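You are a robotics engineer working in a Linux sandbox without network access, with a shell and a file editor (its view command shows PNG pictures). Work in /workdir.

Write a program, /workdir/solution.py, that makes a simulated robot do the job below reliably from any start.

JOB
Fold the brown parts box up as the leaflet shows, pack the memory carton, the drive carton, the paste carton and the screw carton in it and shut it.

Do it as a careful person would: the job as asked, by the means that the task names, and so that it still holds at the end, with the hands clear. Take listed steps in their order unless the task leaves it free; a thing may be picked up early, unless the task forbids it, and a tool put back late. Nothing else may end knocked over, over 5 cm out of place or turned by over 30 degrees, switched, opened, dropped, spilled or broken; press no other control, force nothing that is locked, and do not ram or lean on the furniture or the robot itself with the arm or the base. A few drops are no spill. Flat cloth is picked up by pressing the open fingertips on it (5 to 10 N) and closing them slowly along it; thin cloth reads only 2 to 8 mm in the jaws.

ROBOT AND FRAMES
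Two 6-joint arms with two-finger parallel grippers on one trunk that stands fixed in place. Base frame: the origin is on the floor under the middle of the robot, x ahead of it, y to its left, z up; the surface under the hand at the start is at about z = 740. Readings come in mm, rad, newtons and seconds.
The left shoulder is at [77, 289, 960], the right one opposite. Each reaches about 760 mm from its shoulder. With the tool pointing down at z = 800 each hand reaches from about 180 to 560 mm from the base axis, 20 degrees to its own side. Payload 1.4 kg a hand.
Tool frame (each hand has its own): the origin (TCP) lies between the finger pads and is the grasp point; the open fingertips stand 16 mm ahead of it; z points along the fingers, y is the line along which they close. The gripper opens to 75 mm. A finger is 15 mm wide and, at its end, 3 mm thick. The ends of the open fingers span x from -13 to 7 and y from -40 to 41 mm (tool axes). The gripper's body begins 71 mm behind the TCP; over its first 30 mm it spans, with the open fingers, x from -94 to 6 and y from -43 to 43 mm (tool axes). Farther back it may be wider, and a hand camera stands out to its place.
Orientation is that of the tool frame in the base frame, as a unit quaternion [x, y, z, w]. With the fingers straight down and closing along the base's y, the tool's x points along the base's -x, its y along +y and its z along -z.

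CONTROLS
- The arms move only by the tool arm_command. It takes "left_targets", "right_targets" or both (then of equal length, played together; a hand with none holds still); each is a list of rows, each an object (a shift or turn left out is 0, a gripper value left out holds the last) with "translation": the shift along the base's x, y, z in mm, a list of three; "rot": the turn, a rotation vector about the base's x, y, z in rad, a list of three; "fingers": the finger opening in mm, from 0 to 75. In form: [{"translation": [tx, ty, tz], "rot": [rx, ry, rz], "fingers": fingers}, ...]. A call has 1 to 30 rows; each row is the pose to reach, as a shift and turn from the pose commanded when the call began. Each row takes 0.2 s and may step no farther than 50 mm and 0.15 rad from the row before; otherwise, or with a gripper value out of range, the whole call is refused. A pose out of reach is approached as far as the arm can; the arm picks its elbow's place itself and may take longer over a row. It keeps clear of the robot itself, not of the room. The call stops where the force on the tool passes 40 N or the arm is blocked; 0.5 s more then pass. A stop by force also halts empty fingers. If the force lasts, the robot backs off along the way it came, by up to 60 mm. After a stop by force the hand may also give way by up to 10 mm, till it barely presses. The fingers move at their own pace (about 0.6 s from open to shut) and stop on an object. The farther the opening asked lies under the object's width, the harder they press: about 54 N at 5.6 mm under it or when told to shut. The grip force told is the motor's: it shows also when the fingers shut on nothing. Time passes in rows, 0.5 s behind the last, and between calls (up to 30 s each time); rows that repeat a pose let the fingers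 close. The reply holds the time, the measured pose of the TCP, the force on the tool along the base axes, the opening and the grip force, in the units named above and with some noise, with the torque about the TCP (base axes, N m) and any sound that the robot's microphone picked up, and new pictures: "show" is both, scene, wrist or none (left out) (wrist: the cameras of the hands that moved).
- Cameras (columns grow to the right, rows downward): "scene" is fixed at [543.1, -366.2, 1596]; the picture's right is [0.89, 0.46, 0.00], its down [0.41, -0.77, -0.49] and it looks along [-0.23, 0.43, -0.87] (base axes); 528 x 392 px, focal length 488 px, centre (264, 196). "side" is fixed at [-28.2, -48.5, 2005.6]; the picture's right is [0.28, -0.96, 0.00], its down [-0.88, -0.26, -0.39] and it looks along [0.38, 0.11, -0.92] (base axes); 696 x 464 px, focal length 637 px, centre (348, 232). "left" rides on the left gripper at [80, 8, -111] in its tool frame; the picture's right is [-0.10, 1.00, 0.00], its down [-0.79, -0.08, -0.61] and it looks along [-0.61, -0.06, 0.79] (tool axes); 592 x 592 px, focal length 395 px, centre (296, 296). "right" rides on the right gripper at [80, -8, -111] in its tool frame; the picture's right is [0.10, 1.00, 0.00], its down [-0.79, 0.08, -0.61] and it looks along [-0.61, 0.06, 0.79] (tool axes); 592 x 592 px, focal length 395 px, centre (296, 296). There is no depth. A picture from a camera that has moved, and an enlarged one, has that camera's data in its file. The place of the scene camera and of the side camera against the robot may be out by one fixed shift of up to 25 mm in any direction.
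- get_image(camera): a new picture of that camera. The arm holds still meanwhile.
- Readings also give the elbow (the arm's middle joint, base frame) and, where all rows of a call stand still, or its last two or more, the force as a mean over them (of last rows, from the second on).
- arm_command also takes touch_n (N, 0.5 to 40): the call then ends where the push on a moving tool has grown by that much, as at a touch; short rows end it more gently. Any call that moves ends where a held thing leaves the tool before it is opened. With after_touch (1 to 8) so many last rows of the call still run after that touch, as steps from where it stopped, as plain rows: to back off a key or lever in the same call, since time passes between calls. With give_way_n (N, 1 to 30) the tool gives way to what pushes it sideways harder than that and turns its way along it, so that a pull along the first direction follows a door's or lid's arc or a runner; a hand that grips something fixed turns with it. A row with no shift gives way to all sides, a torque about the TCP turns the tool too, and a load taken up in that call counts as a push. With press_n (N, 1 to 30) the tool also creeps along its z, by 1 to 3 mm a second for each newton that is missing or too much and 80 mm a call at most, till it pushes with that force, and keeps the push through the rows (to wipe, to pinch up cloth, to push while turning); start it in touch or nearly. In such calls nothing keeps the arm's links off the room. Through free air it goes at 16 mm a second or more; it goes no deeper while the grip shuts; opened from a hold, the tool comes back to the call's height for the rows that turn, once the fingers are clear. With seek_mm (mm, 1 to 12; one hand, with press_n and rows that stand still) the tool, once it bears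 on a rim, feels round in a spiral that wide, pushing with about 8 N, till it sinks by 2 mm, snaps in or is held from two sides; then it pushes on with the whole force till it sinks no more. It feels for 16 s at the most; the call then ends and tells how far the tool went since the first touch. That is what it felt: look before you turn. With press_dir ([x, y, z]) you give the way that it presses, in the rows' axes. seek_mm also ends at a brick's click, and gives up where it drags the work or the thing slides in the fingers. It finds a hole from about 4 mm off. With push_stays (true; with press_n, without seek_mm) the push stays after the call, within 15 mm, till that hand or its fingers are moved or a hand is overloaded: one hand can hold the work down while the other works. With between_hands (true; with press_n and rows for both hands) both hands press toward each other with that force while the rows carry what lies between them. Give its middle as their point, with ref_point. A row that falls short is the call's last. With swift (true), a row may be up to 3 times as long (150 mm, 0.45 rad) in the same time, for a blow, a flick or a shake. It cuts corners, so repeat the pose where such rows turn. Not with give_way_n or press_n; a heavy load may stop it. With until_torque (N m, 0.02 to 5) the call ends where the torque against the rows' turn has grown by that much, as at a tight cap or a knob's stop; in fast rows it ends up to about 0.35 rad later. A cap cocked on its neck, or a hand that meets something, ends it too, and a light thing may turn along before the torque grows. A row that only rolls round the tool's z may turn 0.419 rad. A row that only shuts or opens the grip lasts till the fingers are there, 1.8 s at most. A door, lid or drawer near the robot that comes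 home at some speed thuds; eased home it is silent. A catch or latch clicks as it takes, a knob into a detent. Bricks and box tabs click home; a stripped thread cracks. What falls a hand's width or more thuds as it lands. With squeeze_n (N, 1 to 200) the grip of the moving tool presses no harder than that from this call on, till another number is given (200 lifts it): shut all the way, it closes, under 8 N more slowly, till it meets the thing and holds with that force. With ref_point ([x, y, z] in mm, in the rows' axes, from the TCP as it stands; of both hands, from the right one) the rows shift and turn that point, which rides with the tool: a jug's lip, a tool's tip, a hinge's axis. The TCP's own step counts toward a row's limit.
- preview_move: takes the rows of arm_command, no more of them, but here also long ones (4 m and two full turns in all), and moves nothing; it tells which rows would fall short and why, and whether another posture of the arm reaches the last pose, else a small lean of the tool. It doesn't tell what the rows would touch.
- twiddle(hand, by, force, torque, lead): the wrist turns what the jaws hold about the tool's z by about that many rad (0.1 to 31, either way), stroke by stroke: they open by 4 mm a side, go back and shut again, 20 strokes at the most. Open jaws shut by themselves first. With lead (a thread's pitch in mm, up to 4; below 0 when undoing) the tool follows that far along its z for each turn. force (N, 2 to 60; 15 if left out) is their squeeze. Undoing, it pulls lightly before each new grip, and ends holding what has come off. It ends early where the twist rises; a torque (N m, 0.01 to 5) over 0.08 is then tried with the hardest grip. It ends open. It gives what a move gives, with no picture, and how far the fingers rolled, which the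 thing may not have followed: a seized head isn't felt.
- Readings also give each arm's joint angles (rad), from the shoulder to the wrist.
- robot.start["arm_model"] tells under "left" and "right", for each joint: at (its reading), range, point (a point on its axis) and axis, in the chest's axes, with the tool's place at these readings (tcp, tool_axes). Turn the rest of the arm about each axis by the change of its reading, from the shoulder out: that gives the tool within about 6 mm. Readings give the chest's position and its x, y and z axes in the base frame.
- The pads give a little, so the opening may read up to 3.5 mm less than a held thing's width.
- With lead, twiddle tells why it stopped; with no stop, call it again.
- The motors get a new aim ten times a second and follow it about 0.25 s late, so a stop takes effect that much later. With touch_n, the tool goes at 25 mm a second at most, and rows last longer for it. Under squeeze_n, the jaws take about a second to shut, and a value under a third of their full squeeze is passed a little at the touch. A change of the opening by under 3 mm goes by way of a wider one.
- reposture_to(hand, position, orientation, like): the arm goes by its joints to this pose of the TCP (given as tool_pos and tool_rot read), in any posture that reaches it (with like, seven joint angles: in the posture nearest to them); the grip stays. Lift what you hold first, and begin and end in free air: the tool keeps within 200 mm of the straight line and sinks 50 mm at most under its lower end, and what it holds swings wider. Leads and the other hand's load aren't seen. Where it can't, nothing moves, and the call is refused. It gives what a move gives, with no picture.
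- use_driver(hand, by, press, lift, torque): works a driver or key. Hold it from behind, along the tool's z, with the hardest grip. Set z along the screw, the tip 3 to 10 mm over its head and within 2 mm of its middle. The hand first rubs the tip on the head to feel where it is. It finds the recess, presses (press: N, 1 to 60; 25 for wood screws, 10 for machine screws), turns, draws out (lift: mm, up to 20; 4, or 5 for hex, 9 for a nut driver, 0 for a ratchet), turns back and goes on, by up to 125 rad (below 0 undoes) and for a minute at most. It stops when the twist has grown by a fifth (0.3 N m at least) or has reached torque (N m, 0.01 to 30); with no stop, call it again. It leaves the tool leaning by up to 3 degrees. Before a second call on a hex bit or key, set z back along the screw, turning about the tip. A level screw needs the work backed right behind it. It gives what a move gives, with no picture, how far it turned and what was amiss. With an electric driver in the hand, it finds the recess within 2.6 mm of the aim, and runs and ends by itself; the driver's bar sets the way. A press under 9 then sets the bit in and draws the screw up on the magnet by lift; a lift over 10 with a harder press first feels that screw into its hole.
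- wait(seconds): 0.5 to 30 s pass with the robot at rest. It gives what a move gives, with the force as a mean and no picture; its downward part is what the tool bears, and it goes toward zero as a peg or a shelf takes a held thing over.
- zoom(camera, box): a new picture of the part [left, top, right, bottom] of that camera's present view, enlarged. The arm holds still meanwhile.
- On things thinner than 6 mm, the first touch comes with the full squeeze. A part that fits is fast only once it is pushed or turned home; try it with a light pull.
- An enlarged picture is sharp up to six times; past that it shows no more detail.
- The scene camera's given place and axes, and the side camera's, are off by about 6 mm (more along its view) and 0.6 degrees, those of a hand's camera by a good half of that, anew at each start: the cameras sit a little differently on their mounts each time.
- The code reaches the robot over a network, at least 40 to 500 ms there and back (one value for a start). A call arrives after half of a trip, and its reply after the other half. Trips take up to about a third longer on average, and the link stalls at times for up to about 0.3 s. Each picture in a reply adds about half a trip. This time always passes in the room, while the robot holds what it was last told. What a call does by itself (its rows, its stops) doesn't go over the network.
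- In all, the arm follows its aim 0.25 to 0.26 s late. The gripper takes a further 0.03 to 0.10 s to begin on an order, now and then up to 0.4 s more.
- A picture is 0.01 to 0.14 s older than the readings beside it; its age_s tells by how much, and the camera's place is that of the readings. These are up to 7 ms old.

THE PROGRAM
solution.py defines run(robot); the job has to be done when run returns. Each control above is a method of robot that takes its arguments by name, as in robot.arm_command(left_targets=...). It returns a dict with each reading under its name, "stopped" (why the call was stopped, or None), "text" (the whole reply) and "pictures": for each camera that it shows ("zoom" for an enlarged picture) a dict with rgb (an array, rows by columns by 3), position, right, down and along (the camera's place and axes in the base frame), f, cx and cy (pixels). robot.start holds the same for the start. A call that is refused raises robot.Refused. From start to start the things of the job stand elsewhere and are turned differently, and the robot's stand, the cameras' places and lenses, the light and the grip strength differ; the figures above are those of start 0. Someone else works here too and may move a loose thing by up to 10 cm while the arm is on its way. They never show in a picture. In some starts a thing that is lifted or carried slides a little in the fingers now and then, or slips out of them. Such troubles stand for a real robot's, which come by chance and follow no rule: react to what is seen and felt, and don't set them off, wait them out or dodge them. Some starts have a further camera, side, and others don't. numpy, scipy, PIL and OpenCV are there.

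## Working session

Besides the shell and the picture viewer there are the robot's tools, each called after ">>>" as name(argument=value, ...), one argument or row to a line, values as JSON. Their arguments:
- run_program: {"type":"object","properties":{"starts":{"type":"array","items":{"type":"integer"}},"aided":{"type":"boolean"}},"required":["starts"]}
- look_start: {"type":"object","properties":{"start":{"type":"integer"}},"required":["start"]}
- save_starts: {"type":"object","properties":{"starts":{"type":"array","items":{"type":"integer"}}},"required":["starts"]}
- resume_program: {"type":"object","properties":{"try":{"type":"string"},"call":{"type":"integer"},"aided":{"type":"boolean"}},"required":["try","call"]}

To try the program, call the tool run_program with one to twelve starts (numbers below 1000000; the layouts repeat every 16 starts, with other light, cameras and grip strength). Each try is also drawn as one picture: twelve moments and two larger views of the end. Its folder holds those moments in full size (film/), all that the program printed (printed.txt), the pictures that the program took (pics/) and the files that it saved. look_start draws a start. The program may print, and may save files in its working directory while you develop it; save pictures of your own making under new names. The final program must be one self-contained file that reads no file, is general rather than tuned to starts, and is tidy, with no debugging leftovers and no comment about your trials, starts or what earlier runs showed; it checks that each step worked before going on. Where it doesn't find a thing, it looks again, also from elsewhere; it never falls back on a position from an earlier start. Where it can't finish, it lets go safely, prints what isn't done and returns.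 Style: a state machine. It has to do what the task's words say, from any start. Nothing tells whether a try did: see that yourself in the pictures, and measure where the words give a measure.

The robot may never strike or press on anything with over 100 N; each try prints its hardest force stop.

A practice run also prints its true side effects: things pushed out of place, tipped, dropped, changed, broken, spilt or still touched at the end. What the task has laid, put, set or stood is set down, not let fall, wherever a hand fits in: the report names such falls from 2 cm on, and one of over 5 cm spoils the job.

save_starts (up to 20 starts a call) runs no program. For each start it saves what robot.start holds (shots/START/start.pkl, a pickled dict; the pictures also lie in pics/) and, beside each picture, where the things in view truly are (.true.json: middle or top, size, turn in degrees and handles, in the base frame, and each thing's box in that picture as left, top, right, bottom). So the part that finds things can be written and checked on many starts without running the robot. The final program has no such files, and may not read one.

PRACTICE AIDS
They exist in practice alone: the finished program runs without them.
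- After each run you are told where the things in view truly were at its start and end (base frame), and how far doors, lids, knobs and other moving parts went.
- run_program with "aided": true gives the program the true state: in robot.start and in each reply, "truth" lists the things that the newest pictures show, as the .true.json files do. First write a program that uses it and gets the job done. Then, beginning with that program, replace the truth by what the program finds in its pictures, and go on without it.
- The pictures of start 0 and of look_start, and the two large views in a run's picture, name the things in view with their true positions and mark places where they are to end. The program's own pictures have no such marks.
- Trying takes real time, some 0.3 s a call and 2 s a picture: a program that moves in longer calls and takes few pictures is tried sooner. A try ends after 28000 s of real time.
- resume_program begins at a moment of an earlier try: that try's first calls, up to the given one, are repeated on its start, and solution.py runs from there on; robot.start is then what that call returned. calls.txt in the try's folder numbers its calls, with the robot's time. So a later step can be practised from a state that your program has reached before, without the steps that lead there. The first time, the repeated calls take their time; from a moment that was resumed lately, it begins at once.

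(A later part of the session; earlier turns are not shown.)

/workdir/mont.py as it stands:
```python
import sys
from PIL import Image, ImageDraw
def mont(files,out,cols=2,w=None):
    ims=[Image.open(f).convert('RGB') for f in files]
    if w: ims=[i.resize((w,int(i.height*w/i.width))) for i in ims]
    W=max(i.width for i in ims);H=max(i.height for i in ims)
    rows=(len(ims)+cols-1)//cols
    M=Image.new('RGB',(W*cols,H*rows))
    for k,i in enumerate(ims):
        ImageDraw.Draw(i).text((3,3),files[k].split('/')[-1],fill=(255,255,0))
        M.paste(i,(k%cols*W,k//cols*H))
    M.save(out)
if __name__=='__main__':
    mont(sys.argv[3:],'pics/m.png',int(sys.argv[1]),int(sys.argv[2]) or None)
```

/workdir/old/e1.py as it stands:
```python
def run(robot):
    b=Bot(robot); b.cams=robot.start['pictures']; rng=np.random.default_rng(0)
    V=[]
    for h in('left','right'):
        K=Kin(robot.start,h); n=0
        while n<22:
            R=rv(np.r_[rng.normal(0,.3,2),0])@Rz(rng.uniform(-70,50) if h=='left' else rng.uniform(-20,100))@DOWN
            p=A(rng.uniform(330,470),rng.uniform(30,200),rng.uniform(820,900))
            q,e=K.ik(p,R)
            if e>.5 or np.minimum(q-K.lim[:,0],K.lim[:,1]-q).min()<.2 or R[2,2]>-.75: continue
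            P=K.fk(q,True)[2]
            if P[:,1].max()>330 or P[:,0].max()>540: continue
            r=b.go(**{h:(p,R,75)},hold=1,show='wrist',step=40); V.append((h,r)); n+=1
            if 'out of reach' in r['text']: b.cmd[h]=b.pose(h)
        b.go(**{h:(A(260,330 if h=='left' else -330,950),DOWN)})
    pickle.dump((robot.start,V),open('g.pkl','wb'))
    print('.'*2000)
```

```bash
cd /workdir && ls && cat build.sh show.sh && cat src/a_geometry.py src/b_arm.py
```

```text
__pycache__
an.py
an2.py
build.sh
exp
fits.pkl
lib.py
mont.py
old
pics
rect.py
runs
shots
show.sh
solution.py
src
start0
#!/bin/bash
# build.sh experiment.py [state.pkl]
cd /workdir
cat src/[a-z]_*.py src/dev.py > solution.py
if [ -n "$2" ]; then echo "STATE='$(base64 -w0 $2)'" >> solution.py; else echo "STATE=None" >> solution.py; fi
cat $1 >> solution.py
python3 -m py_compile solution.py
#!/bin/bash
cd /workdir; R=${3:-$(ls -d runs/* | tail -1)}; cat $R/log.txt | cut -c1-220 | uniq; python3 mont.py ${1:-3} ${2:-480} $R/p[0-9]*.jpg
"""Fold the brown parts box, pack the four cartons in it and shut it.

Lengths are in mm and angles in degrees, except joint angles and rotation vectors (rad).
A pose is a 4 x 4 matrix. "World" is the base frame with the table top at z = TABLE_Z.
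"""
import cv2
import numpy as np
from scipy.spatial.transform import Rotation

TABLE_Z = 740.0
TIP = 16.0  # the fingertips stand this far ahead of the TCP
HANDS = ("left", "right")
X, Y, Z = np.eye(3)
DOWN = np.diag([-1.0, 1.0, -1.0])


class Trouble(Exception):
    """A step could not be done or did not have its effect."""


# ---------------------------------------------------------------- geometry

def vec(*values):
    return np.array(values, float)


def unit(v):
    v = np.asarray(v, float)
    return v / (np.linalg.norm(v, axis=-1, keepdims=True) + 1e-12)


def sind(angle):
    return np.sin(np.radians(angle))


def cosd(angle):
    return np.cos(np.radians(angle))


def wrap(angle, period=360.0):
    return (angle + period / 2) % period - period / 2


def from_rotvec(v):
    return cv2.Rodrigues(np.array(v, float))[0]


def to_rotvec(rot):
    return Rotation.from_matrix(rot).as_rotvec()


def turn(axis, angle):
    return from_rotvec(unit(axis) * np.radians(angle))


def pose(position=(0, 0, 0), rot=np.eye(3)):
    m = np.eye(4)
    m[:3, :3] = rot
    m[:3, 3] = position
    return m


def inverse(m):
    return pose(-m[:3, :3].T @ m[:3, 3], m[:3, :3].T)


def apply(m, points):
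    return np.asarray(points, float) @ m[:3, :3].T + m[:3, 3]


def about(point, rot):
    """The pose that turns space by rot about a point."""
    point = np.asarray(point, float)
    return pose(point - rot @ point, rot)


def nudge(six):
    """A pose from a shift and a rotation vector in degrees."""
    return pose(six[:3], from_rotvec(np.radians(six[3:6])))


def on_table(x, y, yaw):
    return pose((x, y, TABLE_Z), turn(Z, yaw))


def heading(v):
    return float(np.degrees(np.arctan2(v[1], v[0])))


def blend(a, b, share):
    rot = from_rotvec(share * to_rotvec(b[:3, :3] @ a[:3, :3].T)) @ a[:3, :3]
    return pose(a[:3, 3] + share * (b[:3, 3] - a[:3, 3]), rot)


def attitude(yaw, lean=0.0, toward=0.0):
    """Fingers down, turned by yaw, then leant so that they point toward a heading."""
    return turn(vec(sind(toward), -cosd(toward), 0), lean) @ turn(Z, yaw) @ DOWN


def tip_at(point, rot, spot=(0, 0, TIP)):
    """The tool pose that puts a spot of the tool (by default the fingertips) on a point."""
    return pose(np.asarray(point, float) - rot @ np.asarray(spot, float), rot)


def jacobian(function, x, step=0.01):
    value = function(x)
    return value, np.array([(function(x + step * e) - value) / step for e in np.eye(len(x))]).T


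# ---------------------------------------------------------------- arms

class Arm:
    """Kinematics of one arm, and how its true pose differs from the one that it reads."""

    JOINTS = [0, 1, 3, 4, 5, 6]
    # Spread of the errors: joint offsets, base shift, camera mount, sag under the arm's weight.
    SPREAD = vec(0.7, 0.7, 0.7, 3, 3, 3, 20, 20, 12, 2, 2, 2.5, 0.4, 0.4, 0.4, 0.5, 0.5, 0.5)

    def __init__(self, side, start):
        model = start["arm_model"][side]
        chest = np.round(np.array(start["chest position"]))
        self.side = side
        self.home = np.array(model["at"])[self.JOINTS]
        self.limits = np.array(model["range"])[self.JOINTS]
        self.points = np.array(model["point"])[self.JOINTS] + chest
        self.axes = unit(np.array(model["axis"])[self.JOINTS])
        self.tool = pose(model["tcp"] + chest,
                         Rotation.from_matrix(np.array(model["tool_axes"]).T).as_matrix())
        self.errors = np.zeros(len(self.SPREAD))
        self.note(start)
        self.commanded = self.reading
        self.opening = self.width
        self.mount = inverse(self.reading) @ camera_pose(start["pictures"][side])

    def note(self, reply):
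        side = self.side
        self.reading = pose(reply[side + "_tool_pos"],
                            Rotation.from_quat(reply[side + "_tool_rot"]).as_matrix())
        self.q = np.array(reply[side + "_joint angles"])[self.JOINTS]
        self.force = np.array(reply[side + "_force"])
        self.width = reply[side + "_grip_width"]

    def forward(self, q):
        """The tool pose, and a point on each joint's axis with that axis."""
        rot, shift, points, axes = np.eye(3), np.zeros(3), [], []
        for point, axis, angle in zip(self.points, self.axes, q - self.home):
            points.append(rot @ point + shift)
            axes.append(rot @ axis)
            rot = rot @ from_rotvec(axis * angle)
            shift = points[-1] - rot @ point
        return pose(shift, rot) @ self.tool, np.array(points), np.array(axes)

    def solve(self, target, q):
        """Joint angles near q for a tool pose, and by how much they miss it."""
        for _ in range(30):
            tool, points, axes = self.forward(q)
            miss = np.r_[target[:3, 3] - tool[:3, 3],
                         200 * cv2.Rodrigues(target[:3, :3] @ tool[:3, :3].T)[0].ravel()]
            if np.abs(miss).max() < 0.05:
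                break
            slope = np.r_[np.cross(axes, tool[:3, 3] - points).T, 200 * axes.T]
            step = np.linalg.solve(slope.T @ slope + 30 * np.eye(6), slope.T @ miss)
            q = q + step * min(1.0, 0.4 / np.abs(step).max())
            q = np.clip(q, self.limits[:, 0] - 0.15, self.limits[:, 1] + 0.15)
        return q, float(np.linalg.norm(miss))

    def offsets(self, q, errors):
        tool, points, axes = self.forward(q)
        lever = np.cross(apply(tool, (-44, 0, -130)) - points[1:4], -Z) @ axes[1]
        sag = errors[15:18] * lever / vec(400, 300, 150)
        return np.radians(errors[:6] + np.r_[0, sag, 0, 0])

    def corrected(self, reading, q, errors):
        """The true tool pose that goes with a pose as read."""
        q = self.solve(reading, q)[0]
        return pose(errors[6:9]) @ self.forward(q + self.offsets(q, errors))[0]

    def joints_for(self, target, q):
        """Joint readings that put the tool at a true pose, and their room to the joints' ends."""
        true_q, miss = self.solve(pose(-self.errors[6:9]) @ target, q + np.radians(self.errors[:6]))
        q = true_q - self.offsets(true_q, self.errors)
        room = min(np.minimum(a - self.limits[:, 0], self.limits[:, 1] - a).min() for a in (q, true_q))
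        return q, min(room, q[2] - 0.4) if miss < 1 else -1.0

    @property
    def actual(self):
        return self.corrected(self.reading, self.q, self.errors)

    @property
    def aim(self):
        return self.corrected(self.commanded, self.q, self.errors)


class Rig:
    """Moves the hands through true poses and takes the pictures."""

    def __init__(self, robot):
        self.robot = robot
        self.arms = {side: Arm(side, robot.start) for side in HANDS}
        self.scene = robot.start["pictures"]["scene"]
        self.scene_fix = np.eye(4)
        self.heard = ""

    def rows(self, ways, step, swing):
        """Cut ways into rows of (pose as read, opening). A waypoint is a pose, an opening or both."""
        arms = self.arms
        now = {side: (arms[side].aim, arms[side].opening, arms[side].q) for side in ways}
        rows = {side: [] for side in ways}
        for index in range(max(map(len, ways.values()))):
            goals, count = {}, 1
            for side, way in ways.items():
                target, opening, _ = now[side]
                point = way[index] if index < len(way) else ()
                for item in point if isinstance(point, tuple) else (point,):
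                    if np.ndim(item):
                        target = item
                    else:
                        opening = float(item)
                goals[side] = target, opening
                change = inverse(now[side][0]) @ target
                count = max(count, np.linalg.norm(change[:3, 3]) / step,
                            np.degrees(np.linalg.norm(to_rotvec(change[:3, :3]))) / swing)
            count = int(np.ceil(count - 1e-6))
            for side, (target, opening) in goals.items():
                begin, _, q = now[side]
                for k in range(1, count + 1):
                    q, room = arms[side].joints_for(blend(begin, target, k / count), q)
                    if room < 0:
                        raise Trouble(f"the {side} hand can't reach {np.round(target[:3, 3])}")
                    rows[side].append((arms[side].forward(q)[0], opening))
                now[side] = target, opening, q
        return rows

    def move(self, ways, step=35.0, swing=7.5, rest=0, **options):
        """Play the hands' ways together. Returns whether they ran to their ends."""
        rows = self.rows(ways, step, swing)
        rows = {side: way + way[-1:] * rest for side, way in rows.items()}
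        for first in range(0, len(next(iter(rows.values()))), 30):
            if not self.send({side: way[first:first + 30] for side, way in rows.items()}, options):
                return False
        return True

    def send(self, rows, options):
        call = dict(options)
        for side, way in rows.items():
            origin = self.arms[side].commanded
            call[side + "_targets"] = [
                {"translation": (target[:3, 3] - origin[:3, 3]).tolist(),
                 "rot": to_rotvec(target[:3, :3] @ origin[:3, :3].T).tolist(),
                 "fingers": float(np.clip(opening, 0, 75))} for target, opening in way]
        reply = self.robot.arm_command(**call)
        self.heard += reply["text"]
        whole = not reply["stopped"] and "out of reach" not in reply["text"]
        for side, arm in self.arms.items():
            arm.note(reply)
            if side in rows:
                arm.commanded = rows[side][-1][0] if whole else arm.reading
                arm.opening = rows[side][-1][1]
        return whole

    def hand_view(self, side):
        arm = self.arms[side]
        picture = self.robot.get_image(camera=side)["pictures"][side]
        arm.reading = camera_pose(picture) @ inverse(arm.mount)
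        view = View(picture, arm.actual @ arm.mount @ nudge(arm.errors[9:15]), side)
        view.hide_robot(self.arms)
        return view

    def scene_view(self, centre=None, size=None):
        """The scene camera's picture, or an enlarged part of it, size wide around a point."""
        where = camera_pose(self.scene) @ self.scene_fix
        if centre is None:
            picture = self.robot.get_image(camera="scene")["pictures"]["scene"]
        else:
            whole = vec(*self.scene["rgb"].shape[1::-1])
            pixel, depth = View(self.scene, where).project(centre)
            half = whole / 2 * min(1.0, size * self.scene["f"] / depth / whole[1])
            pixel = np.clip(pixel, half, whole - half)
            box = [int(round(v)) for v in (*(pixel - half), *(pixel + half))]
            picture = self.robot.zoom(camera="scene", box=box)["pictures"]["zoom"]
        view = View(picture, where)
        view.hide_robot(self.arms)
        return view
```

```bash
cd /workdir && cat src/c_view.py src/d_box.py src/dev.py && cat exp/e1.py && ls exp runs
```

```text
# ---------------------------------------------------------------- pictures

def camera_pose(picture):
    axes = np.c_[picture["right"], picture["down"], picture["along"]]
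    return pose(picture["position"], Rotation.from_matrix(axes).as_matrix())


def block(xs, ys, zs):
    return np.array([(x, y, z) for x in xs for y in ys for z in zs], float)


def gripper_solids(width):
    """Convex pieces of a gripper in its tool frame; the last two are its motor and its camera."""
    sections = ((16, -5, 3), (-8, -28, 7), (-36, -56, 18), (-48, -94, 23), (-62, -94, 23))
    solids = []
    for sign in (-1, 1):
        rings = [block((back, 6.5), (sign * width / 2, sign * (width / 2 + thick)), (z,))
                 for z, back, thick in sections]
        solids += [np.r_[a, b] for a, b in zip(rings, rings[1:])]
    reach = max(43, width / 2 + 23)
    return solids + [block((-94, 6), (-reach, reach), (-66, -57)), block((-94, 6), (-43, 43), (-82, -62)),
                     block((-74, -15), (-29, 29), (-185, -82)), block((-15, 100), (-20, 20), (-130, -100))]


class View:
    """A picture with the true pose of its camera."""

    def __init__(self, picture, where, side=None):
        self.rgb = picture["rgb"]
        self.pose = where
        self.side = side
        self.f = picture["f"]
        self.centre = vec(picture["cx"], picture["cy"]) - 0.5
        self.smooth = cv2.GaussianBlur(self.rgb.astype(np.float32), (0, 0), 0.7)
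        red, _, blue = cv2.split(self.smooth)
        self.brown = (red - blue) / (red + blue + 20)
        self.clear = np.ones(self.rgb.shape[:2], np.uint8)

    def project(self, points):
        """Pixels and depths of world points."""
        return self.project_local(apply(inverse(self.pose), points))

    def project_local(self, points):
        depth = points[..., 2]
        return self.centre + self.f * points[..., :2] / np.maximum(depth, 5.0)[..., None], depth

    def on_level(self, pixels, z):
        """The world points at height z that these pixels show."""
        pixels = (np.asarray(pixels, float) - self.centre) / self.f
        rays = np.concatenate([pixels, np.ones_like(pixels[..., :1])], -1) @ self.pose[:3, :3].T
        return self.pose[:3, 3] + rays * ((z - self.pose[2, 3]) / np.minimum(rays[..., 2:], -1e-3))

    def hide_robot(self, arms):
        """Mark the pixels that the arms cover."""
        for side, arm in arms.items():
            own, tool = side == self.side, arm.actual
            solids = [apply(tool, solid) for solid in gripper_solids(arm.width)]
            if own:
                solids = solids[:-2]
            else:
                joints = arm.forward(arm.q)[1] + arm.errors[6:9]
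                ball = block((-32, 32), (-32, 32), (-32, 32))
                solids += [np.r_[a + ball, b + ball] for a, b in zip(joints, joints[1:])]
            for solid in solids:
                pixels, depth = self.project(solid)
                if (depth > 15).sum() > 2:
                    hull = cv2.convexHull(np.clip(pixels[depth > 15], -9000, 9000).astype(np.int32))
                    cv2.fillConvexPoly(self.clear, hull, 0)
                    rim = (4 if own else 8) * self.f / max(depth.mean(), 100)
                    cv2.polylines(self.clear, [hull], True, 0, int(rim) + 1)

    @staticmethod
    def sample(image, pixels, border=cv2.BORDER_REPLICATE):
        grid = np.asarray(pixels, np.float32)
        flat = grid.reshape(len(grid), -1, 2)
        values = cv2.remap(image, flat[..., 0], flat[..., 1], cv2.INTER_LINEAR, borderMode=border)
        return values.reshape(grid.shape[:-1] + image.shape[2:])

    def shows(self, points):
        pixels, depth = self.project(points)
        return (depth > 25) & (self.sample(self.clear, pixels, cv2.BORDER_CONSTANT) > 0)

    def from_above(self, image, xs, ys, z):
        """An image laid out on a level grid (rows along y), and where the grid is in view."""
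        grid = np.stack([*np.meshgrid(xs, ys), np.full((len(ys), len(xs)), z)], -1)
        return self.sample(image, self.project(grid)[0]), self.shows(grid)


# ---------------------------------------------------------------- the box

CARD = 3.0  # thickness of the board


def mirrored(half):
    return half + [(-u, v) for u, v in reversed(half)]


def die_cut():
    """The panels as name: (parent, point on the crease, axis that folds it up, outline).

    The box frame has its origin under the middle of the floor, x toward the right side and
    y toward the lid.
    """
    panels = {
        "floor": (None, None, None, mirrored([(86.7, -71.5), (86.7, 71.5)])),
        "front wall": ("floor", (0, -71.5), -X, mirrored([(86.2, -120.5), (86.2, -71.5)])),
        "wall top": ("front wall", (0, -120.5), -X, mirrored([(82.5, -127.5), (82.5, -120.5)])),
        "inner wall": ("wall top", (0, -127.5), -X, mirrored(
            [(29, -172.7), (31, -175.8), (63, -175.8), (65, -172.7), (80.5, -172.7), (82.5, -127.5)])),
        "back wall": ("floor", (0, 71.5), X, mirrored([(86.4, 71.5), (86.4, 121)])),
        "lid": ("back wall", (0, 121), X, mirrored([(81.5, 121), (81.5, 253)])),
        "lid flap": ("lid", (0, 253), X, mirrored([(76.5, 253), (65.5, 294)])),
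    }
    for side, s in (("left", -1), ("right", 1)):
        ear = [(89.5, 68), (134, 68), (134, 104.5), (123.5, 125), (89.5, 125)]
        wing = [(81.5, 128), (92, 131), (101, 138.5), (113, 153), (122.5, 173), (122.5, 231), (81.5, 246)]
        for name, parent, crease, axis, outline in (
                ("side", "floor", (86.7, 0), -s * Y, [(86.7, -68), (135.5, -68), (135.5, 68), (86.7, 68)]),
                ("front ear", side + " side", (0, -68), -X, [(u, -v) for u, v in reversed(ear)]),
                ("back ear", side + " side", (0, 68), X, ear),
                ("lid wing", "lid", (81.5, 0), -s * Y, wing)):
            panels[f"{side} {name}"] = (parent, (s * crease[0], crease[1]), axis,
                                        [(s * u, v) for u, v in outline[::s]])
    return panels


PANELS = die_cut()
SLOTS = [[(a, -62), (b, -62), (b, -66.5), (a, -66.5)] for a, b in ((29, 65.5), (-65.5, -29))]


def cut_edges(spacing=4.0):
    """Points along the blank's cut edges: place, outward normal and panel of each."""
    points, normals, owners = [], [], []
    for name, (_, _, _, outline) in PANELS.items():
        creases = [(vec(*at), axis[:2]) for other, (parent, at, axis, _) in PANELS.items()
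                   if parent and name in (other, parent)]
        for ring in [outline] + (SLOTS if name == "floor" else []):
            for a, b in zip(np.array(ring, float), np.roll(np.array(ring, float), -1, 0)):
                length, along = np.linalg.norm(b - a), unit(b - a)
                out = vec(along[1], -along[0])
                if length < 8 or any(abs(out @ axis) + abs((a - at) @ out) < 0.01 for at, axis in creases):
                    continue
                for distance in np.linspace(3, length - 3, max(2, int(length / spacing))):
                    points.append((*(a + distance * along), 0))
                    normals.append((*out, 0))
                    owners.append(name)
    return np.array(points), np.array(normals), np.array(owners)


EDGE_POINTS, EDGE_NORMALS, EDGE_OWNERS = cut_edges()


def panel_poses(angles):
    """For each panel, the pose that takes its points on the flat blank into the box frame."""
    poses = {"floor": np.eye(4)}
    for name, (parent, crease, axis, _) in PANELS.items():
        if parent:
            fold = from_rotvec(axis * np.radians(angles.get(name, 0.0)))
            poses[name] = poses[parent] @ about((*crease, CARD / 2), fold)
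    return poses


def match_blank(view, centre, reach, yaws, cell=4.0):
    """Where the flat blank's outline fits a picture best: (score, x, y, yaw)."""
    half = int(330 / cell)
    span = np.arange(-half - int(reach / cell), half + int(reach / cell) + 1) * cell
    brown, seen = view.from_above(view.brown, centre[0] + span, centre[1] + span, TABLE_Z + CARD)
    brown = cv2.GaussianBlur(np.clip(brown, -0.1, 0.3), (0, 0), 1.5)
    seen = cv2.erode(seen.astype(np.uint8), np.ones((5, 5), np.uint8))
    slope = np.dstack([cv2.Sobel(brown, cv2.CV_32F, 1, 0), cv2.Sobel(brown, cv2.CV_32F, 0, 1)])
    slope *= seen[..., None]
    best = (-np.inf,)
    for yaw in yaws:
        shape = np.zeros((2 * half + 1,) * 2, np.float32)
        for _, _, _, outline in PANELS.values():
            corners = np.array(outline) @ turn(Z, yaw)[:2, :2].T / cell + half
            cv2.fillPoly(shape, [np.round(corners).astype(np.int32)], 1.0)
        pattern = np.dstack([cv2.Sobel(shape, cv2.CV_32F, 1, 0), cv2.Sobel(shape, cv2.CV_32F, 0, 1)])
        _, score, _, (column, row) = cv2.minMaxLoc(cv2.matchTemplate(slope, pattern, cv2.TM_CCORR))
        best = max(best, (score, centre[0] + span[column + half], centre[1] + span[row + half], yaw))
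    return best


def sight_blank(view, guess, searches=(24, 16, 12, 8, 6, 4, 4)):
    """Fit the flat blank's edges. Returns its pose in the camera's frame, the weight matrix of
    that pose (for a nudge of the camera) and how many edge points agree with it."""
    seen = inverse(view.pose) @ guess
    for search in searches:
        points = EDGE_POINTS.copy()
        points[((inverse(seen)[:3, 3] - points) * EDGE_NORMALS).sum(1) < 0, 2] = CARD
        local = apply(seen, points)
        pixels, depth = view.project_local(local)
        along = view.project_local(apply(seen, points + np.cross(EDGE_NORMALS, Z)))[0] - pixels
        across = unit(np.c_[along[:, 1], -along[:, 0]])
        steps = np.arange(-search - 1, search + 1.1, 0.5)
        profile = view.sample(view.brown, pixels[:, None] + steps[:, None] * across[:, None])
        drop, steps = profile[:, :-4] - profile[:, 4:], steps[2:-2]
        pick = (drop * (1 - 0.4 * np.abs(steps) / search)).argmax(1)
        found = pixels + across * steps[pick, None]
        use = ((depth > 30) & (drop[np.arange(len(pick)), pick] > 0.06)
               & (view.sample(view.clear, found, cv2.BORDER_CONSTANT) > 0))
        if use.sum() < 20:
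            return seen, np.zeros((6, 6)), 0

        def misses(six):
            moved = view.project_local(apply(nudge(six), local[use]))[0]
            return ((moved - found[use]) * across[use]).sum(1)

        six = np.zeros(6)
        for _ in range(5):
            miss, slope = jacobian(misses, six)
            weighted = slope.T / (1 + (6 * miss / search) ** 2)
            six -= np.linalg.solve(weighted @ slope + 0.02 * np.eye(6), weighted @ miss)
        seen = nudge(six) @ seen
    good = np.abs(miss) < 1.2
    spread = 4 * np.linalg.inv(slope[good].T @ slope[good] + 1e-4 * np.eye(6))
    spread += np.diag(vec(0.8, 0.8, 0.8, 0.2, 0.2, 0.2) ** 2)
    return seen, np.linalg.cholesky(np.linalg.inv(spread)).T, int(good.sum())


def calibrate(arms, sightings, place):
    """Find both arms' errors and the blank's place from sightings of the flat blank."""
    count = len(Arm.SPREAD)

    def split(x):
        return {side: x[3 + i * count:3 + (i + 1) * count] * Arm.SPREAD for i, side in enumerate(HANDS)}

    def misses(x):
        errors, blank, out = split(x), on_table(*x[:3]), [x[3:], (x[:3] - place) / 100]
        for side, arm in arms.items():
            out.append((arm.corrected(arm.tool, arm.home, errors[side]) - arm.tool)[:3, 3] / 5)
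        for side, q, seen, weight in sightings:
            arm, error = arms[side], errors[side]
            tool = pose(error[6:9]) @ arm.forward(q + arm.offsets(q, error))[0]
            gap = inverse(tool @ arm.mount @ nudge(error[9:15])) @ blank @ inverse(seen)
            out.append(weight @ np.r_[gap[:3, 3], np.degrees(to_rotvec(gap[:3, :3]))])
        return np.concatenate(out)

    x = np.concatenate([place] + [arms[side].errors / Arm.SPREAD for side in HANDS])
    first = len(x) + 6
    for tolerance in (100, 10, 4, 4):
        miss, slope = jacobian(misses, x)
        size = np.linalg.norm(miss[first:].reshape(-1, 6), axis=1)
        weighted = slope.T * np.r_[np.ones(first), np.repeat(1 / (1 + (size / tolerance) ** 2), 6)]
        x = x - np.linalg.solve(weighted @ slope, weighted @ miss)
    for side, errors in split(x).items():
        arms[side].errors = errors
    return x[:3], size


# ---- development helpers
import pickle, base64, traceback, time
np.set_printoptions(precision=1, suppress=True, linewidth=200)
LOG=open('log.txt','w')
def log(*a): print(*a,file=LOG,flush=True)
SHORT={'left side':'LS','right side':'RS','left front ear':'LF','right front ear':'RF','left back ear':'LB','right back ear':'RB','front wall':'FW','wall top':'WT','inner wall':'IW','back wall':'BW','lid':'LID','lid flap':'FL','left lid wing':'LW','right lid wing':'RW'}
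class Spy:
    def __init__(s,robot): s.r=robot; s.start=robot.start; s.Refused=robot.Refused; s.n=0; s.truth={}; s.rig=None; s.box=None; s.data=[]
    def __getattr__(s,name):
        def call(**kw):
            r=getattr(s.r,name)(**kw); s.n+=1; s.last=r
            if name=='arm_command':
                for h in HANDS:
                    if h+'_targets' in kw and s.rig:
                        a=s.rig.arms[h]; w=kw[h+'_targets'][-1]; c=a.commanded[:3,3]+w['translation']
                        rd=pose(r[h+'_tool_pos'],Rotation.from_quat(r[h+'_tool_rot']).as_matrix())
                        t=apply(a.corrected(rd,np.array(r[h+'_joint angles'])[a.JOINTS],a.errors),(0,0,TIP))
                        s.data.append((h,pose(c,from_rotvec(w['rot'])@a.commanded[:3,:3]),rd,np.array(r[h+'_joint angles'])[a.JOINTS],np.array(r[h+'_force']),np.array(r[h+'_moment'])))
                        if s.box: t=apply(inverse(s.box()),t)
                        log(f"  #{s.n} {r['clock']:.0f}s {h[0]} tip{t} lag{rd[:3,3]-c} F{np.round(r[h+'_force']).astype(int)} g{r[h+'_grip_width']}")
                for l in r['text'].split('\n'):
                    if not l.startswith(('clock','left_','right_','chest','left joints','right joints','hardest','stops so')): log('   !',l)
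            if r.get('pictures') and r.get('truth'):
                for t in r['truth']: s.truth[t['name'].replace('brown parts box ','')]=t
                log(f'  #{s.n} T',*[f"{SHORT[t['name'][16:]]}={t['now']:.0f}" for t in r['truth'] if 'now' in t and t['name'][16:] in SHORT],*[(t['centre'],t['yaw'],t['tilt']) for t in r['truth'] if t['name']=='brown parts box'])
            return r
        return call
    def peek(s,cam,c,P,size):
        d=np.asarray(P,float)-c['position']; z=d@c['along']
        x=c['cx']+c['f']*(d@c['right'])/z; y=c['cy']+c['f']*(d@c['down'])/z; w=size*c['f']/z/2; hh=w*c['cy']/c['cx']
        r=s.zoom(camera=cam,box=[max(0,int(x-w)),max(0,int(y-hh)),int(min(2*c['cx'],x+w)),int(min(2*c['cy'],y+hh))])
        cv2.imwrite(f'p{s.n:03d}.jpg',r['pictures']['zoom']['rgb'][...,::-1]); return r
def save_state(job,spy):
    r=job.rig.robot; job.rig.robot=None
    pickle.dump((job.__dict__,spy.n),open(f'state_{spy.n}.pkl','wb')) if 0 else None
    d={k:v for k,v in job.__dict__.items() if k!='rig'}
    def plain(o): return ('obj',type(o).__name__,{k:plain(v) for k,v in o.__dict__.items()}) if type(o).__name__ in globals() and hasattr(o,'__dict__') else {k:plain(v) for k,v in o.items()} if isinstance(o,dict) else o
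    open(f'state_{spy.n}.pkl','wb').write(pickle.dumps((plain(job),spy.n))); job.rig.robot=r
    log('STATE',spy.n)
def load_state(spy):
    def build(o):
        if isinstance(o,tuple) and len(o)==3 and isinstance(o[0],str) and o[0]=='obj':
            x=object.__new__(globals()[o[1]]); x.__dict__.update({k:build(v) for k,v in o[2].items()}); return x
        return {k:build(v) for k,v in o.items()} if isinstance(o,dict) else o
    d,spy.n=pickle.loads(base64.b64decode(STATE)); job=build(d); job.rig.robot=spy; spy.rig=job.rig
    return job
class Job:
    pass
def setup(robot):
    spy=Spy(robot)
    if STATE: j=load_state(spy); spy.box=lambda:on_table(*j.place); return j,spy
    j=Job(); j.rig=rig=Rig(spy); spy.rig=rig; j.side={k:v for k,v in robot.start['pictures']['side'].items() if k!='rgb'}
    rig.move({'left':[pose((330,200,960),DOWN)],'right':[pose((300,-300,950),DOWN)]})
    v=rig.hand_view('left'); t=time.time(); m=match_blank(v,(430,200),180,range(-36,37,3)); log(m,time.time()-t)
    place=np.array(m[1:]); S=[]
    views={'left':[((-90,20,200),0,0,0),((-20,30,150),-70,0,0),((-40,60,150),50,0,0),((0,-50,110),-20,25,-60),((30,-60,110),-60,20,180),((10,90,110),10,25,20),((-70,-40,70),-80,15,-90)],
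           'right':[((-70,-100,190),30,10,60),((0,-130,130),90,10,90),((-30,-60,110),0,30,70),((20,-60,120),60,35,50),((-70,-100,80),70,15,0),((30,-110,100),140,20,90)]}
    for h in HANDS:
        a=rig.arms[h]
        for k,(p,yaw,lean,to) in enumerate(views[h]):
            try: rig.move({h:[on_table(*place)@tip_at(p,attitude(yaw,lean,to))]},rest=1)
            except Trouble as e: log(e); continue
            v=rig.hand_view(h); g=place
            if k<2: g=match_blank(v,place,70,place[2]+np.arange(-10,11,2))[1:]
            seen,W,n=sight_blank(v,on_table(*g))
            if n>80: S.append((h,a.solve(a.reading,a.q)[0],seen,W))
            t=time.time(); place,size=calibrate(rig.arms,S,place); log(h,n,place,a.errors,size,time.time()-t)
            im=v.rgb.copy(); im[v.clear==0,2]=160
            for q in v.project(apply(on_table(*place),EDGE_POINTS+[0,0,3]))[0]: cv2.circle(im,(int(q[0]),int(q[1])),1,(255,0,0))
            for q in v.project_local(apply(seen,EDGE_POINTS+[0,0,3]))[0]: cv2.circle(im,(int(q[0]),int(q[1])),1,(0,255,0))
            cv2.imwrite(f'cal_{spy.n:03d}.png',im[...,::-1])
        rig.move({h:[pose((280,300 if h=='left' else -150,900),DOWN)]})
    j.place=place; save_state(j,spy); spy.box=lambda:on_table(*j.place)
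    return j,spy
exp:
e1.py
e2.py
x.py

runs:
002_start0
003_start0
004_start4
005_start4
006_start14
006_start2
007_start4
008_start4
009_start4
010_start4
011_start4
012_start4
```

```bash
cd /workdir && cat exp/e2.py; cat runs/012_start4/log.txt | cut -c1-200; cat shots/4/pics/*scene*.true.json | head -c 5000; ls shots/4/pics; cat lib.py
```

```text
def run(robot):
    j,spy=setup(robot); rig=j.rig; B=on_table(*j.place); L=rig.arms['left']
    T=lambda p,R,spot=(0,0,TIP):B@tip_at(p,R,spot)
    for p,R in(((-40,40,0),attitude(0)),((20,-60,0),attitude(-90)),((-60,0,0),attitude(-40,25,30))):
        p=np.array(p,float)
        rig.move({'left':[(T(p+[0,0,40],R),0),T(p+[0,0,5],R)]})
        for d in((0,0,-2),(0,0,-6),(5,0,-6),(-5,0,-6),(0,5,-6),(0,-5,-6),(-12,0,-6),(0,0,40)):
            rig.move({'left':[T(p+d,R)]},rest=1)
    pickle.dump(spy.data,open('d.pkl','wb'))
  #25 47s l tip[-41.2  39.1   5.8] lag[-1.3 -0.8  0.7] F[-3  2  1] g0.0
  #26 48s l tip[-40.8  39.5  -1.2] lag[-0.8 -0.5  0.7] F[0 1 2] g0.0
  #27 49s l tip[-40.7  40.3  -2. ] lag[-0.7  0.2  4.1] F[-3  0 10] g0.0
  #28 50s l tip[-40.3  40.2  -1.9] lag[-4.9 -0.1  4.5] F[-3  0  9] g0.0
  #29 51s l tip[-41.5  39.5  -2. ] lag[ 3.4 -0.3  3.8] F[ 5 -2 11] g0.0
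  #30 52s l tip[-40.2  41.6  -2. ] lag[ 0.1 -3.1  4. ] F[-6 -1  7] g0.0
  #31 54s l tip[-41.3  38.3  -2.1] lag[-1.4  3.   4.1] F[ 0  3 11] g0.0
  #32 55s l tip[-42.6  39.6  -2. ] lag[8.7 0.1 3.2] F[ 5 -1 14] g0.0
  #33 56s l tip[-40.2  41.1  37. ] lag[-0.3  1.  -3. ] F[-1  0 -2] g0.0
  #34 60s l tip[ 20.8 -59.3   6.5] lag[0.7 0.7 1.5] F[-6  3  2] g0.0
  #35 61s l tip[ 20.7 -60.3   0.5] lag[ 0.7 -0.2  2.5] F[-1  1  2] g0.0
  #36 62s l tip[ 20.9 -59.7  -0.4] lag[0.9 0.2 5.6] F[-2  0  7] g0.0
  #37 63s l tip[ 21.8 -58.6  -0.4] lag[-3.   1.1  6. ] F[-6  1  8] g0.0
  #38 64s l tip[ 20.4 -59.6  -0.5] lag[5.  0.6 5. ] F[ 4 -2  9] g0.0
  #39 65s l tip[ 21.8 -58.   -0.3] lag[ 1.8 -2.8  5.5] F[-5 -1  8] g0.0
  #40 66s l tip[ 20.  -61.2  -0.6] lag[-0.1  3.5  5.6] F[-5  4 10] g0.0
  #41 67s l tip[ 18.9 -60.5  -0.6] lag[10.3 -0.   4.4] F[ 4 -1 10] g0.0
  #42 69s l tip[ 19.9 -59.3  36.1] lag[-0.1  0.6 -3.9] F[ 0  0 -2] g0.0
  #43 71s l tip[-60.1  -0.7   5.5] lag[-0.1 -0.7  0.5] F[-1  0  3] g0.0
  #44 72s l tip[-60.1  -0.4   0.7] lag[-0.  -0.4  2.7] F[-1 -1  4] g0.0
  #45 74s l tip[-59.7   1.1  -0.4] lag[0.4 1.  5.5] F[-3 -2 14] g0.0
  #46 75s l tip[-58.6   1.6  -0.3] lag[-3.5  1.3  5.8] F[-5 -2 12] g0.0
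  #47 76s l tip[-59.4   1.6  -0. ] lag[5.3 1.7 5.2] F[ 1 -4 12] g0.0
  #48 77s l tip[-57.6   3.9  -0.4] lag[ 2.4 -1.   5.1] F[-4 -5 15] g0.0
  #49 78s l tip[-58.4   1.4  -0.4] lag[1.3 6.  5.2] F[-2  2 10] g0.0
  #50 79s l tip[-59.9   1.5   0.4] lag[11.7  1.8  4.9] F[ 4 -3  6] g0.0
  #51 80s l tip[-60.2   2.7  40.1] lag[-0.3  2.5 -0. ] F[ 0 -1 -2] g0.0
{"time_s": 0.0, "things": [{"name": "brown parts box", "centre": [432.0, 163.0, 741.0], "size": [173.0, 143.0, 3.0], "yaw": 3.0, "tilt": 0, "foot_top_z": [740.0, 743.0], "box": [282, 158, 383, 243]}, {"name": "memory carton", "centre": [314.0, -54.0, 749.0], "size": [76.0, 38.0, 18.0], "yaw": 180.0, "tilt": 0, "foot_top_z": [740.0, 758.0], "box": [207, 227, 248, 258]}, {"name": "brown parts box inside", "top": [432.0, 165.0, 743.0], "size": [146.0, 106.0], "yaw": 3.0}, {"name": "drive carton", "centre": [576.0, -72.0, 749.0], "size": [60.0, 36.0, 18.0], "yaw": 109.0, "tilt": 0, "foot_top_z": [740.0, 758.0], "box": [319, 305, 346, 344]}, {"name": "paste carton", "centre": [497.0, -112.0, 750.0], "size": [72.0, 26.0, 20.0], "yaw": -138.0, "tilt": 0, "foot_top_z": [740.0, 760.0], "box": [265, 306, 305, 326]}, {"name": "screw carton", "centre": [299.0, -158.0, 750.0], "size": [46.0, 34.0, 20.0], "yaw": -164.0, "tilt": 0, "foot_top_z": [740.0, 760.0], "box": [172, 261, 203, 288]}, {"name": "yellow tray", "centre": [355.0, -280.0, 752.0], "size": [100.0, 100.0, 25.0], "yaw": -90.0, "tilt": 0, "foot_top_z": [740.0, 765.0], "box": [126, 305, 203, 384]}, {"name": "brown parts box left front ear", "centre": [326.0, 60.0, 741.0], "handles": [[337.0, 38.0, 741.0]], "moves": "turns", "axis": [-1.0, -0.05, 0.0], "pivot": [324.0, 90.0, 741.0], "now": -0.0, "shut_open": [90.0, 0.0], "box": [252, 191, 281, 221]}, {"name": "brown parts box left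 side", "centre": [321.0, 158.0, 741.0], "moves": "turns", "axis": [-0.05, 1.0, 0.0], "pivot": [346.0, 159.0, 741.0], "now": 0.0, "shut_open": [90.0, 0.0], "box": [263, 150, 314, 202]}, {"name": "brown parts box inner wall", "centre": [439.0, 12.0, 741.0], "handles": [[440.0, -5.0, 741.0]], "moves": "turns", "axis": [-1.0, -0.05, 0.0], "pivot": [438.0, 36.0, 741.0], "now": -0.0, "shut_open": [90.0, 0.0], "box": [257, 222, 338, 281]}, {"name": "cracked fan", "centre": [465.0, -285.0, 747.0], "size": [50.0, 50.0, 14.0], "yaw": -82.0, "tilt": 0, "foot_top_z": [740.0, 754.0], "box": [191, 365, 231, 392]}, {"name": "brown parts box wall top", "centre": [438.0, 39.0, 741.0], "moves": "turns", "axis": [-1.0, -0.05, 0.0], "pivot": [438.0, 43.0, 741.0], "now": -0.0, "shut_open": [90.0, 0.0], "box": [268, 220, 340, 263]}, {"name": "thumb screw", "centre": [333.0, -390.0, 789.0], "size": [17.0, 17.0, 26.0], "yaw": -90.0, "tilt": 0, "foot_top_z": [776.0, 802.0], "box": [97, 379, 109, 392]}, {"name": "brown parts box left back ear", "centre": [317.0, 253.0, 741.0], "handles": [[326.0, 275.0, 741.0]], "moves": "turns", "axis": [1.0, 0.05, 0.0], "pivot": [317.0, 226.0, 741.0], "now": 0.0, "shut_open": [90.0, 0.0], "box": [297, 136, 325, 158]}, {"name": "brown parts box front wall", "centre": [437.0, 67.0, 741.0], "moves": "turns", "axis": [-1.0, -0.05, 0.0], "pivot": [435.0, 91.0, 741.0], "now": -0.0, "shut_open": [90.0, 0.0], "box": [268, 202, 352, 262]}, {"name": "thumb screw", "centre": [417.0, -390.0, 789.0], "size": [17.0, 17.0, 26.0], "yaw": -90.0, "tilt": 0, "foot_top_z": [776.0, 802.0]}]}000_left.json
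000_left.png
000_left.true.json
000_right.json
000_right.png
000_right.true.json
000_scene.json
000_scene.png
000_scene.true.json
000_side.json
000_side.png
000_side.true.json
import glob,pickle
for _f in sorted(glob.glob('/workdir/src/[a-z]_*.py')): exec(compile(open(_f).read(),_f,'exec'))
np.set_printoptions(precision=1, suppress=True, linewidth=200)
def start(i): return pickle.load(open(f'/workdir/shots/{i}/start.pkl','rb'))
```

View /workdir/start0/pics/000_scene.png

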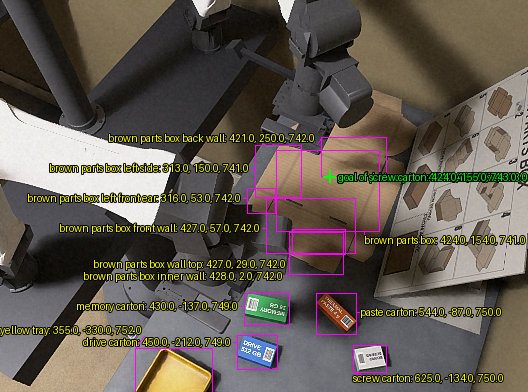

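```bash
cd /workdir && ls pics runs/012_start4 runs/007_start4
```

```text
pics:
m.png
o.png
scenes.png

runs/007_start4:
cal_004.png
cal_006.png
cal_008.png
cal_010.png
cal_012.png
cal_014.png
cal_017.png
cal_019.png
cal_021.png
cal_023.png
calls.txt
film
film.png
log.txt
pics
printed.txt
solution.py
state_24.pkl

runs/012_start4:
calls.txt
d.pkl
film
film.png
log.txt
printed.txt
solution.py
```

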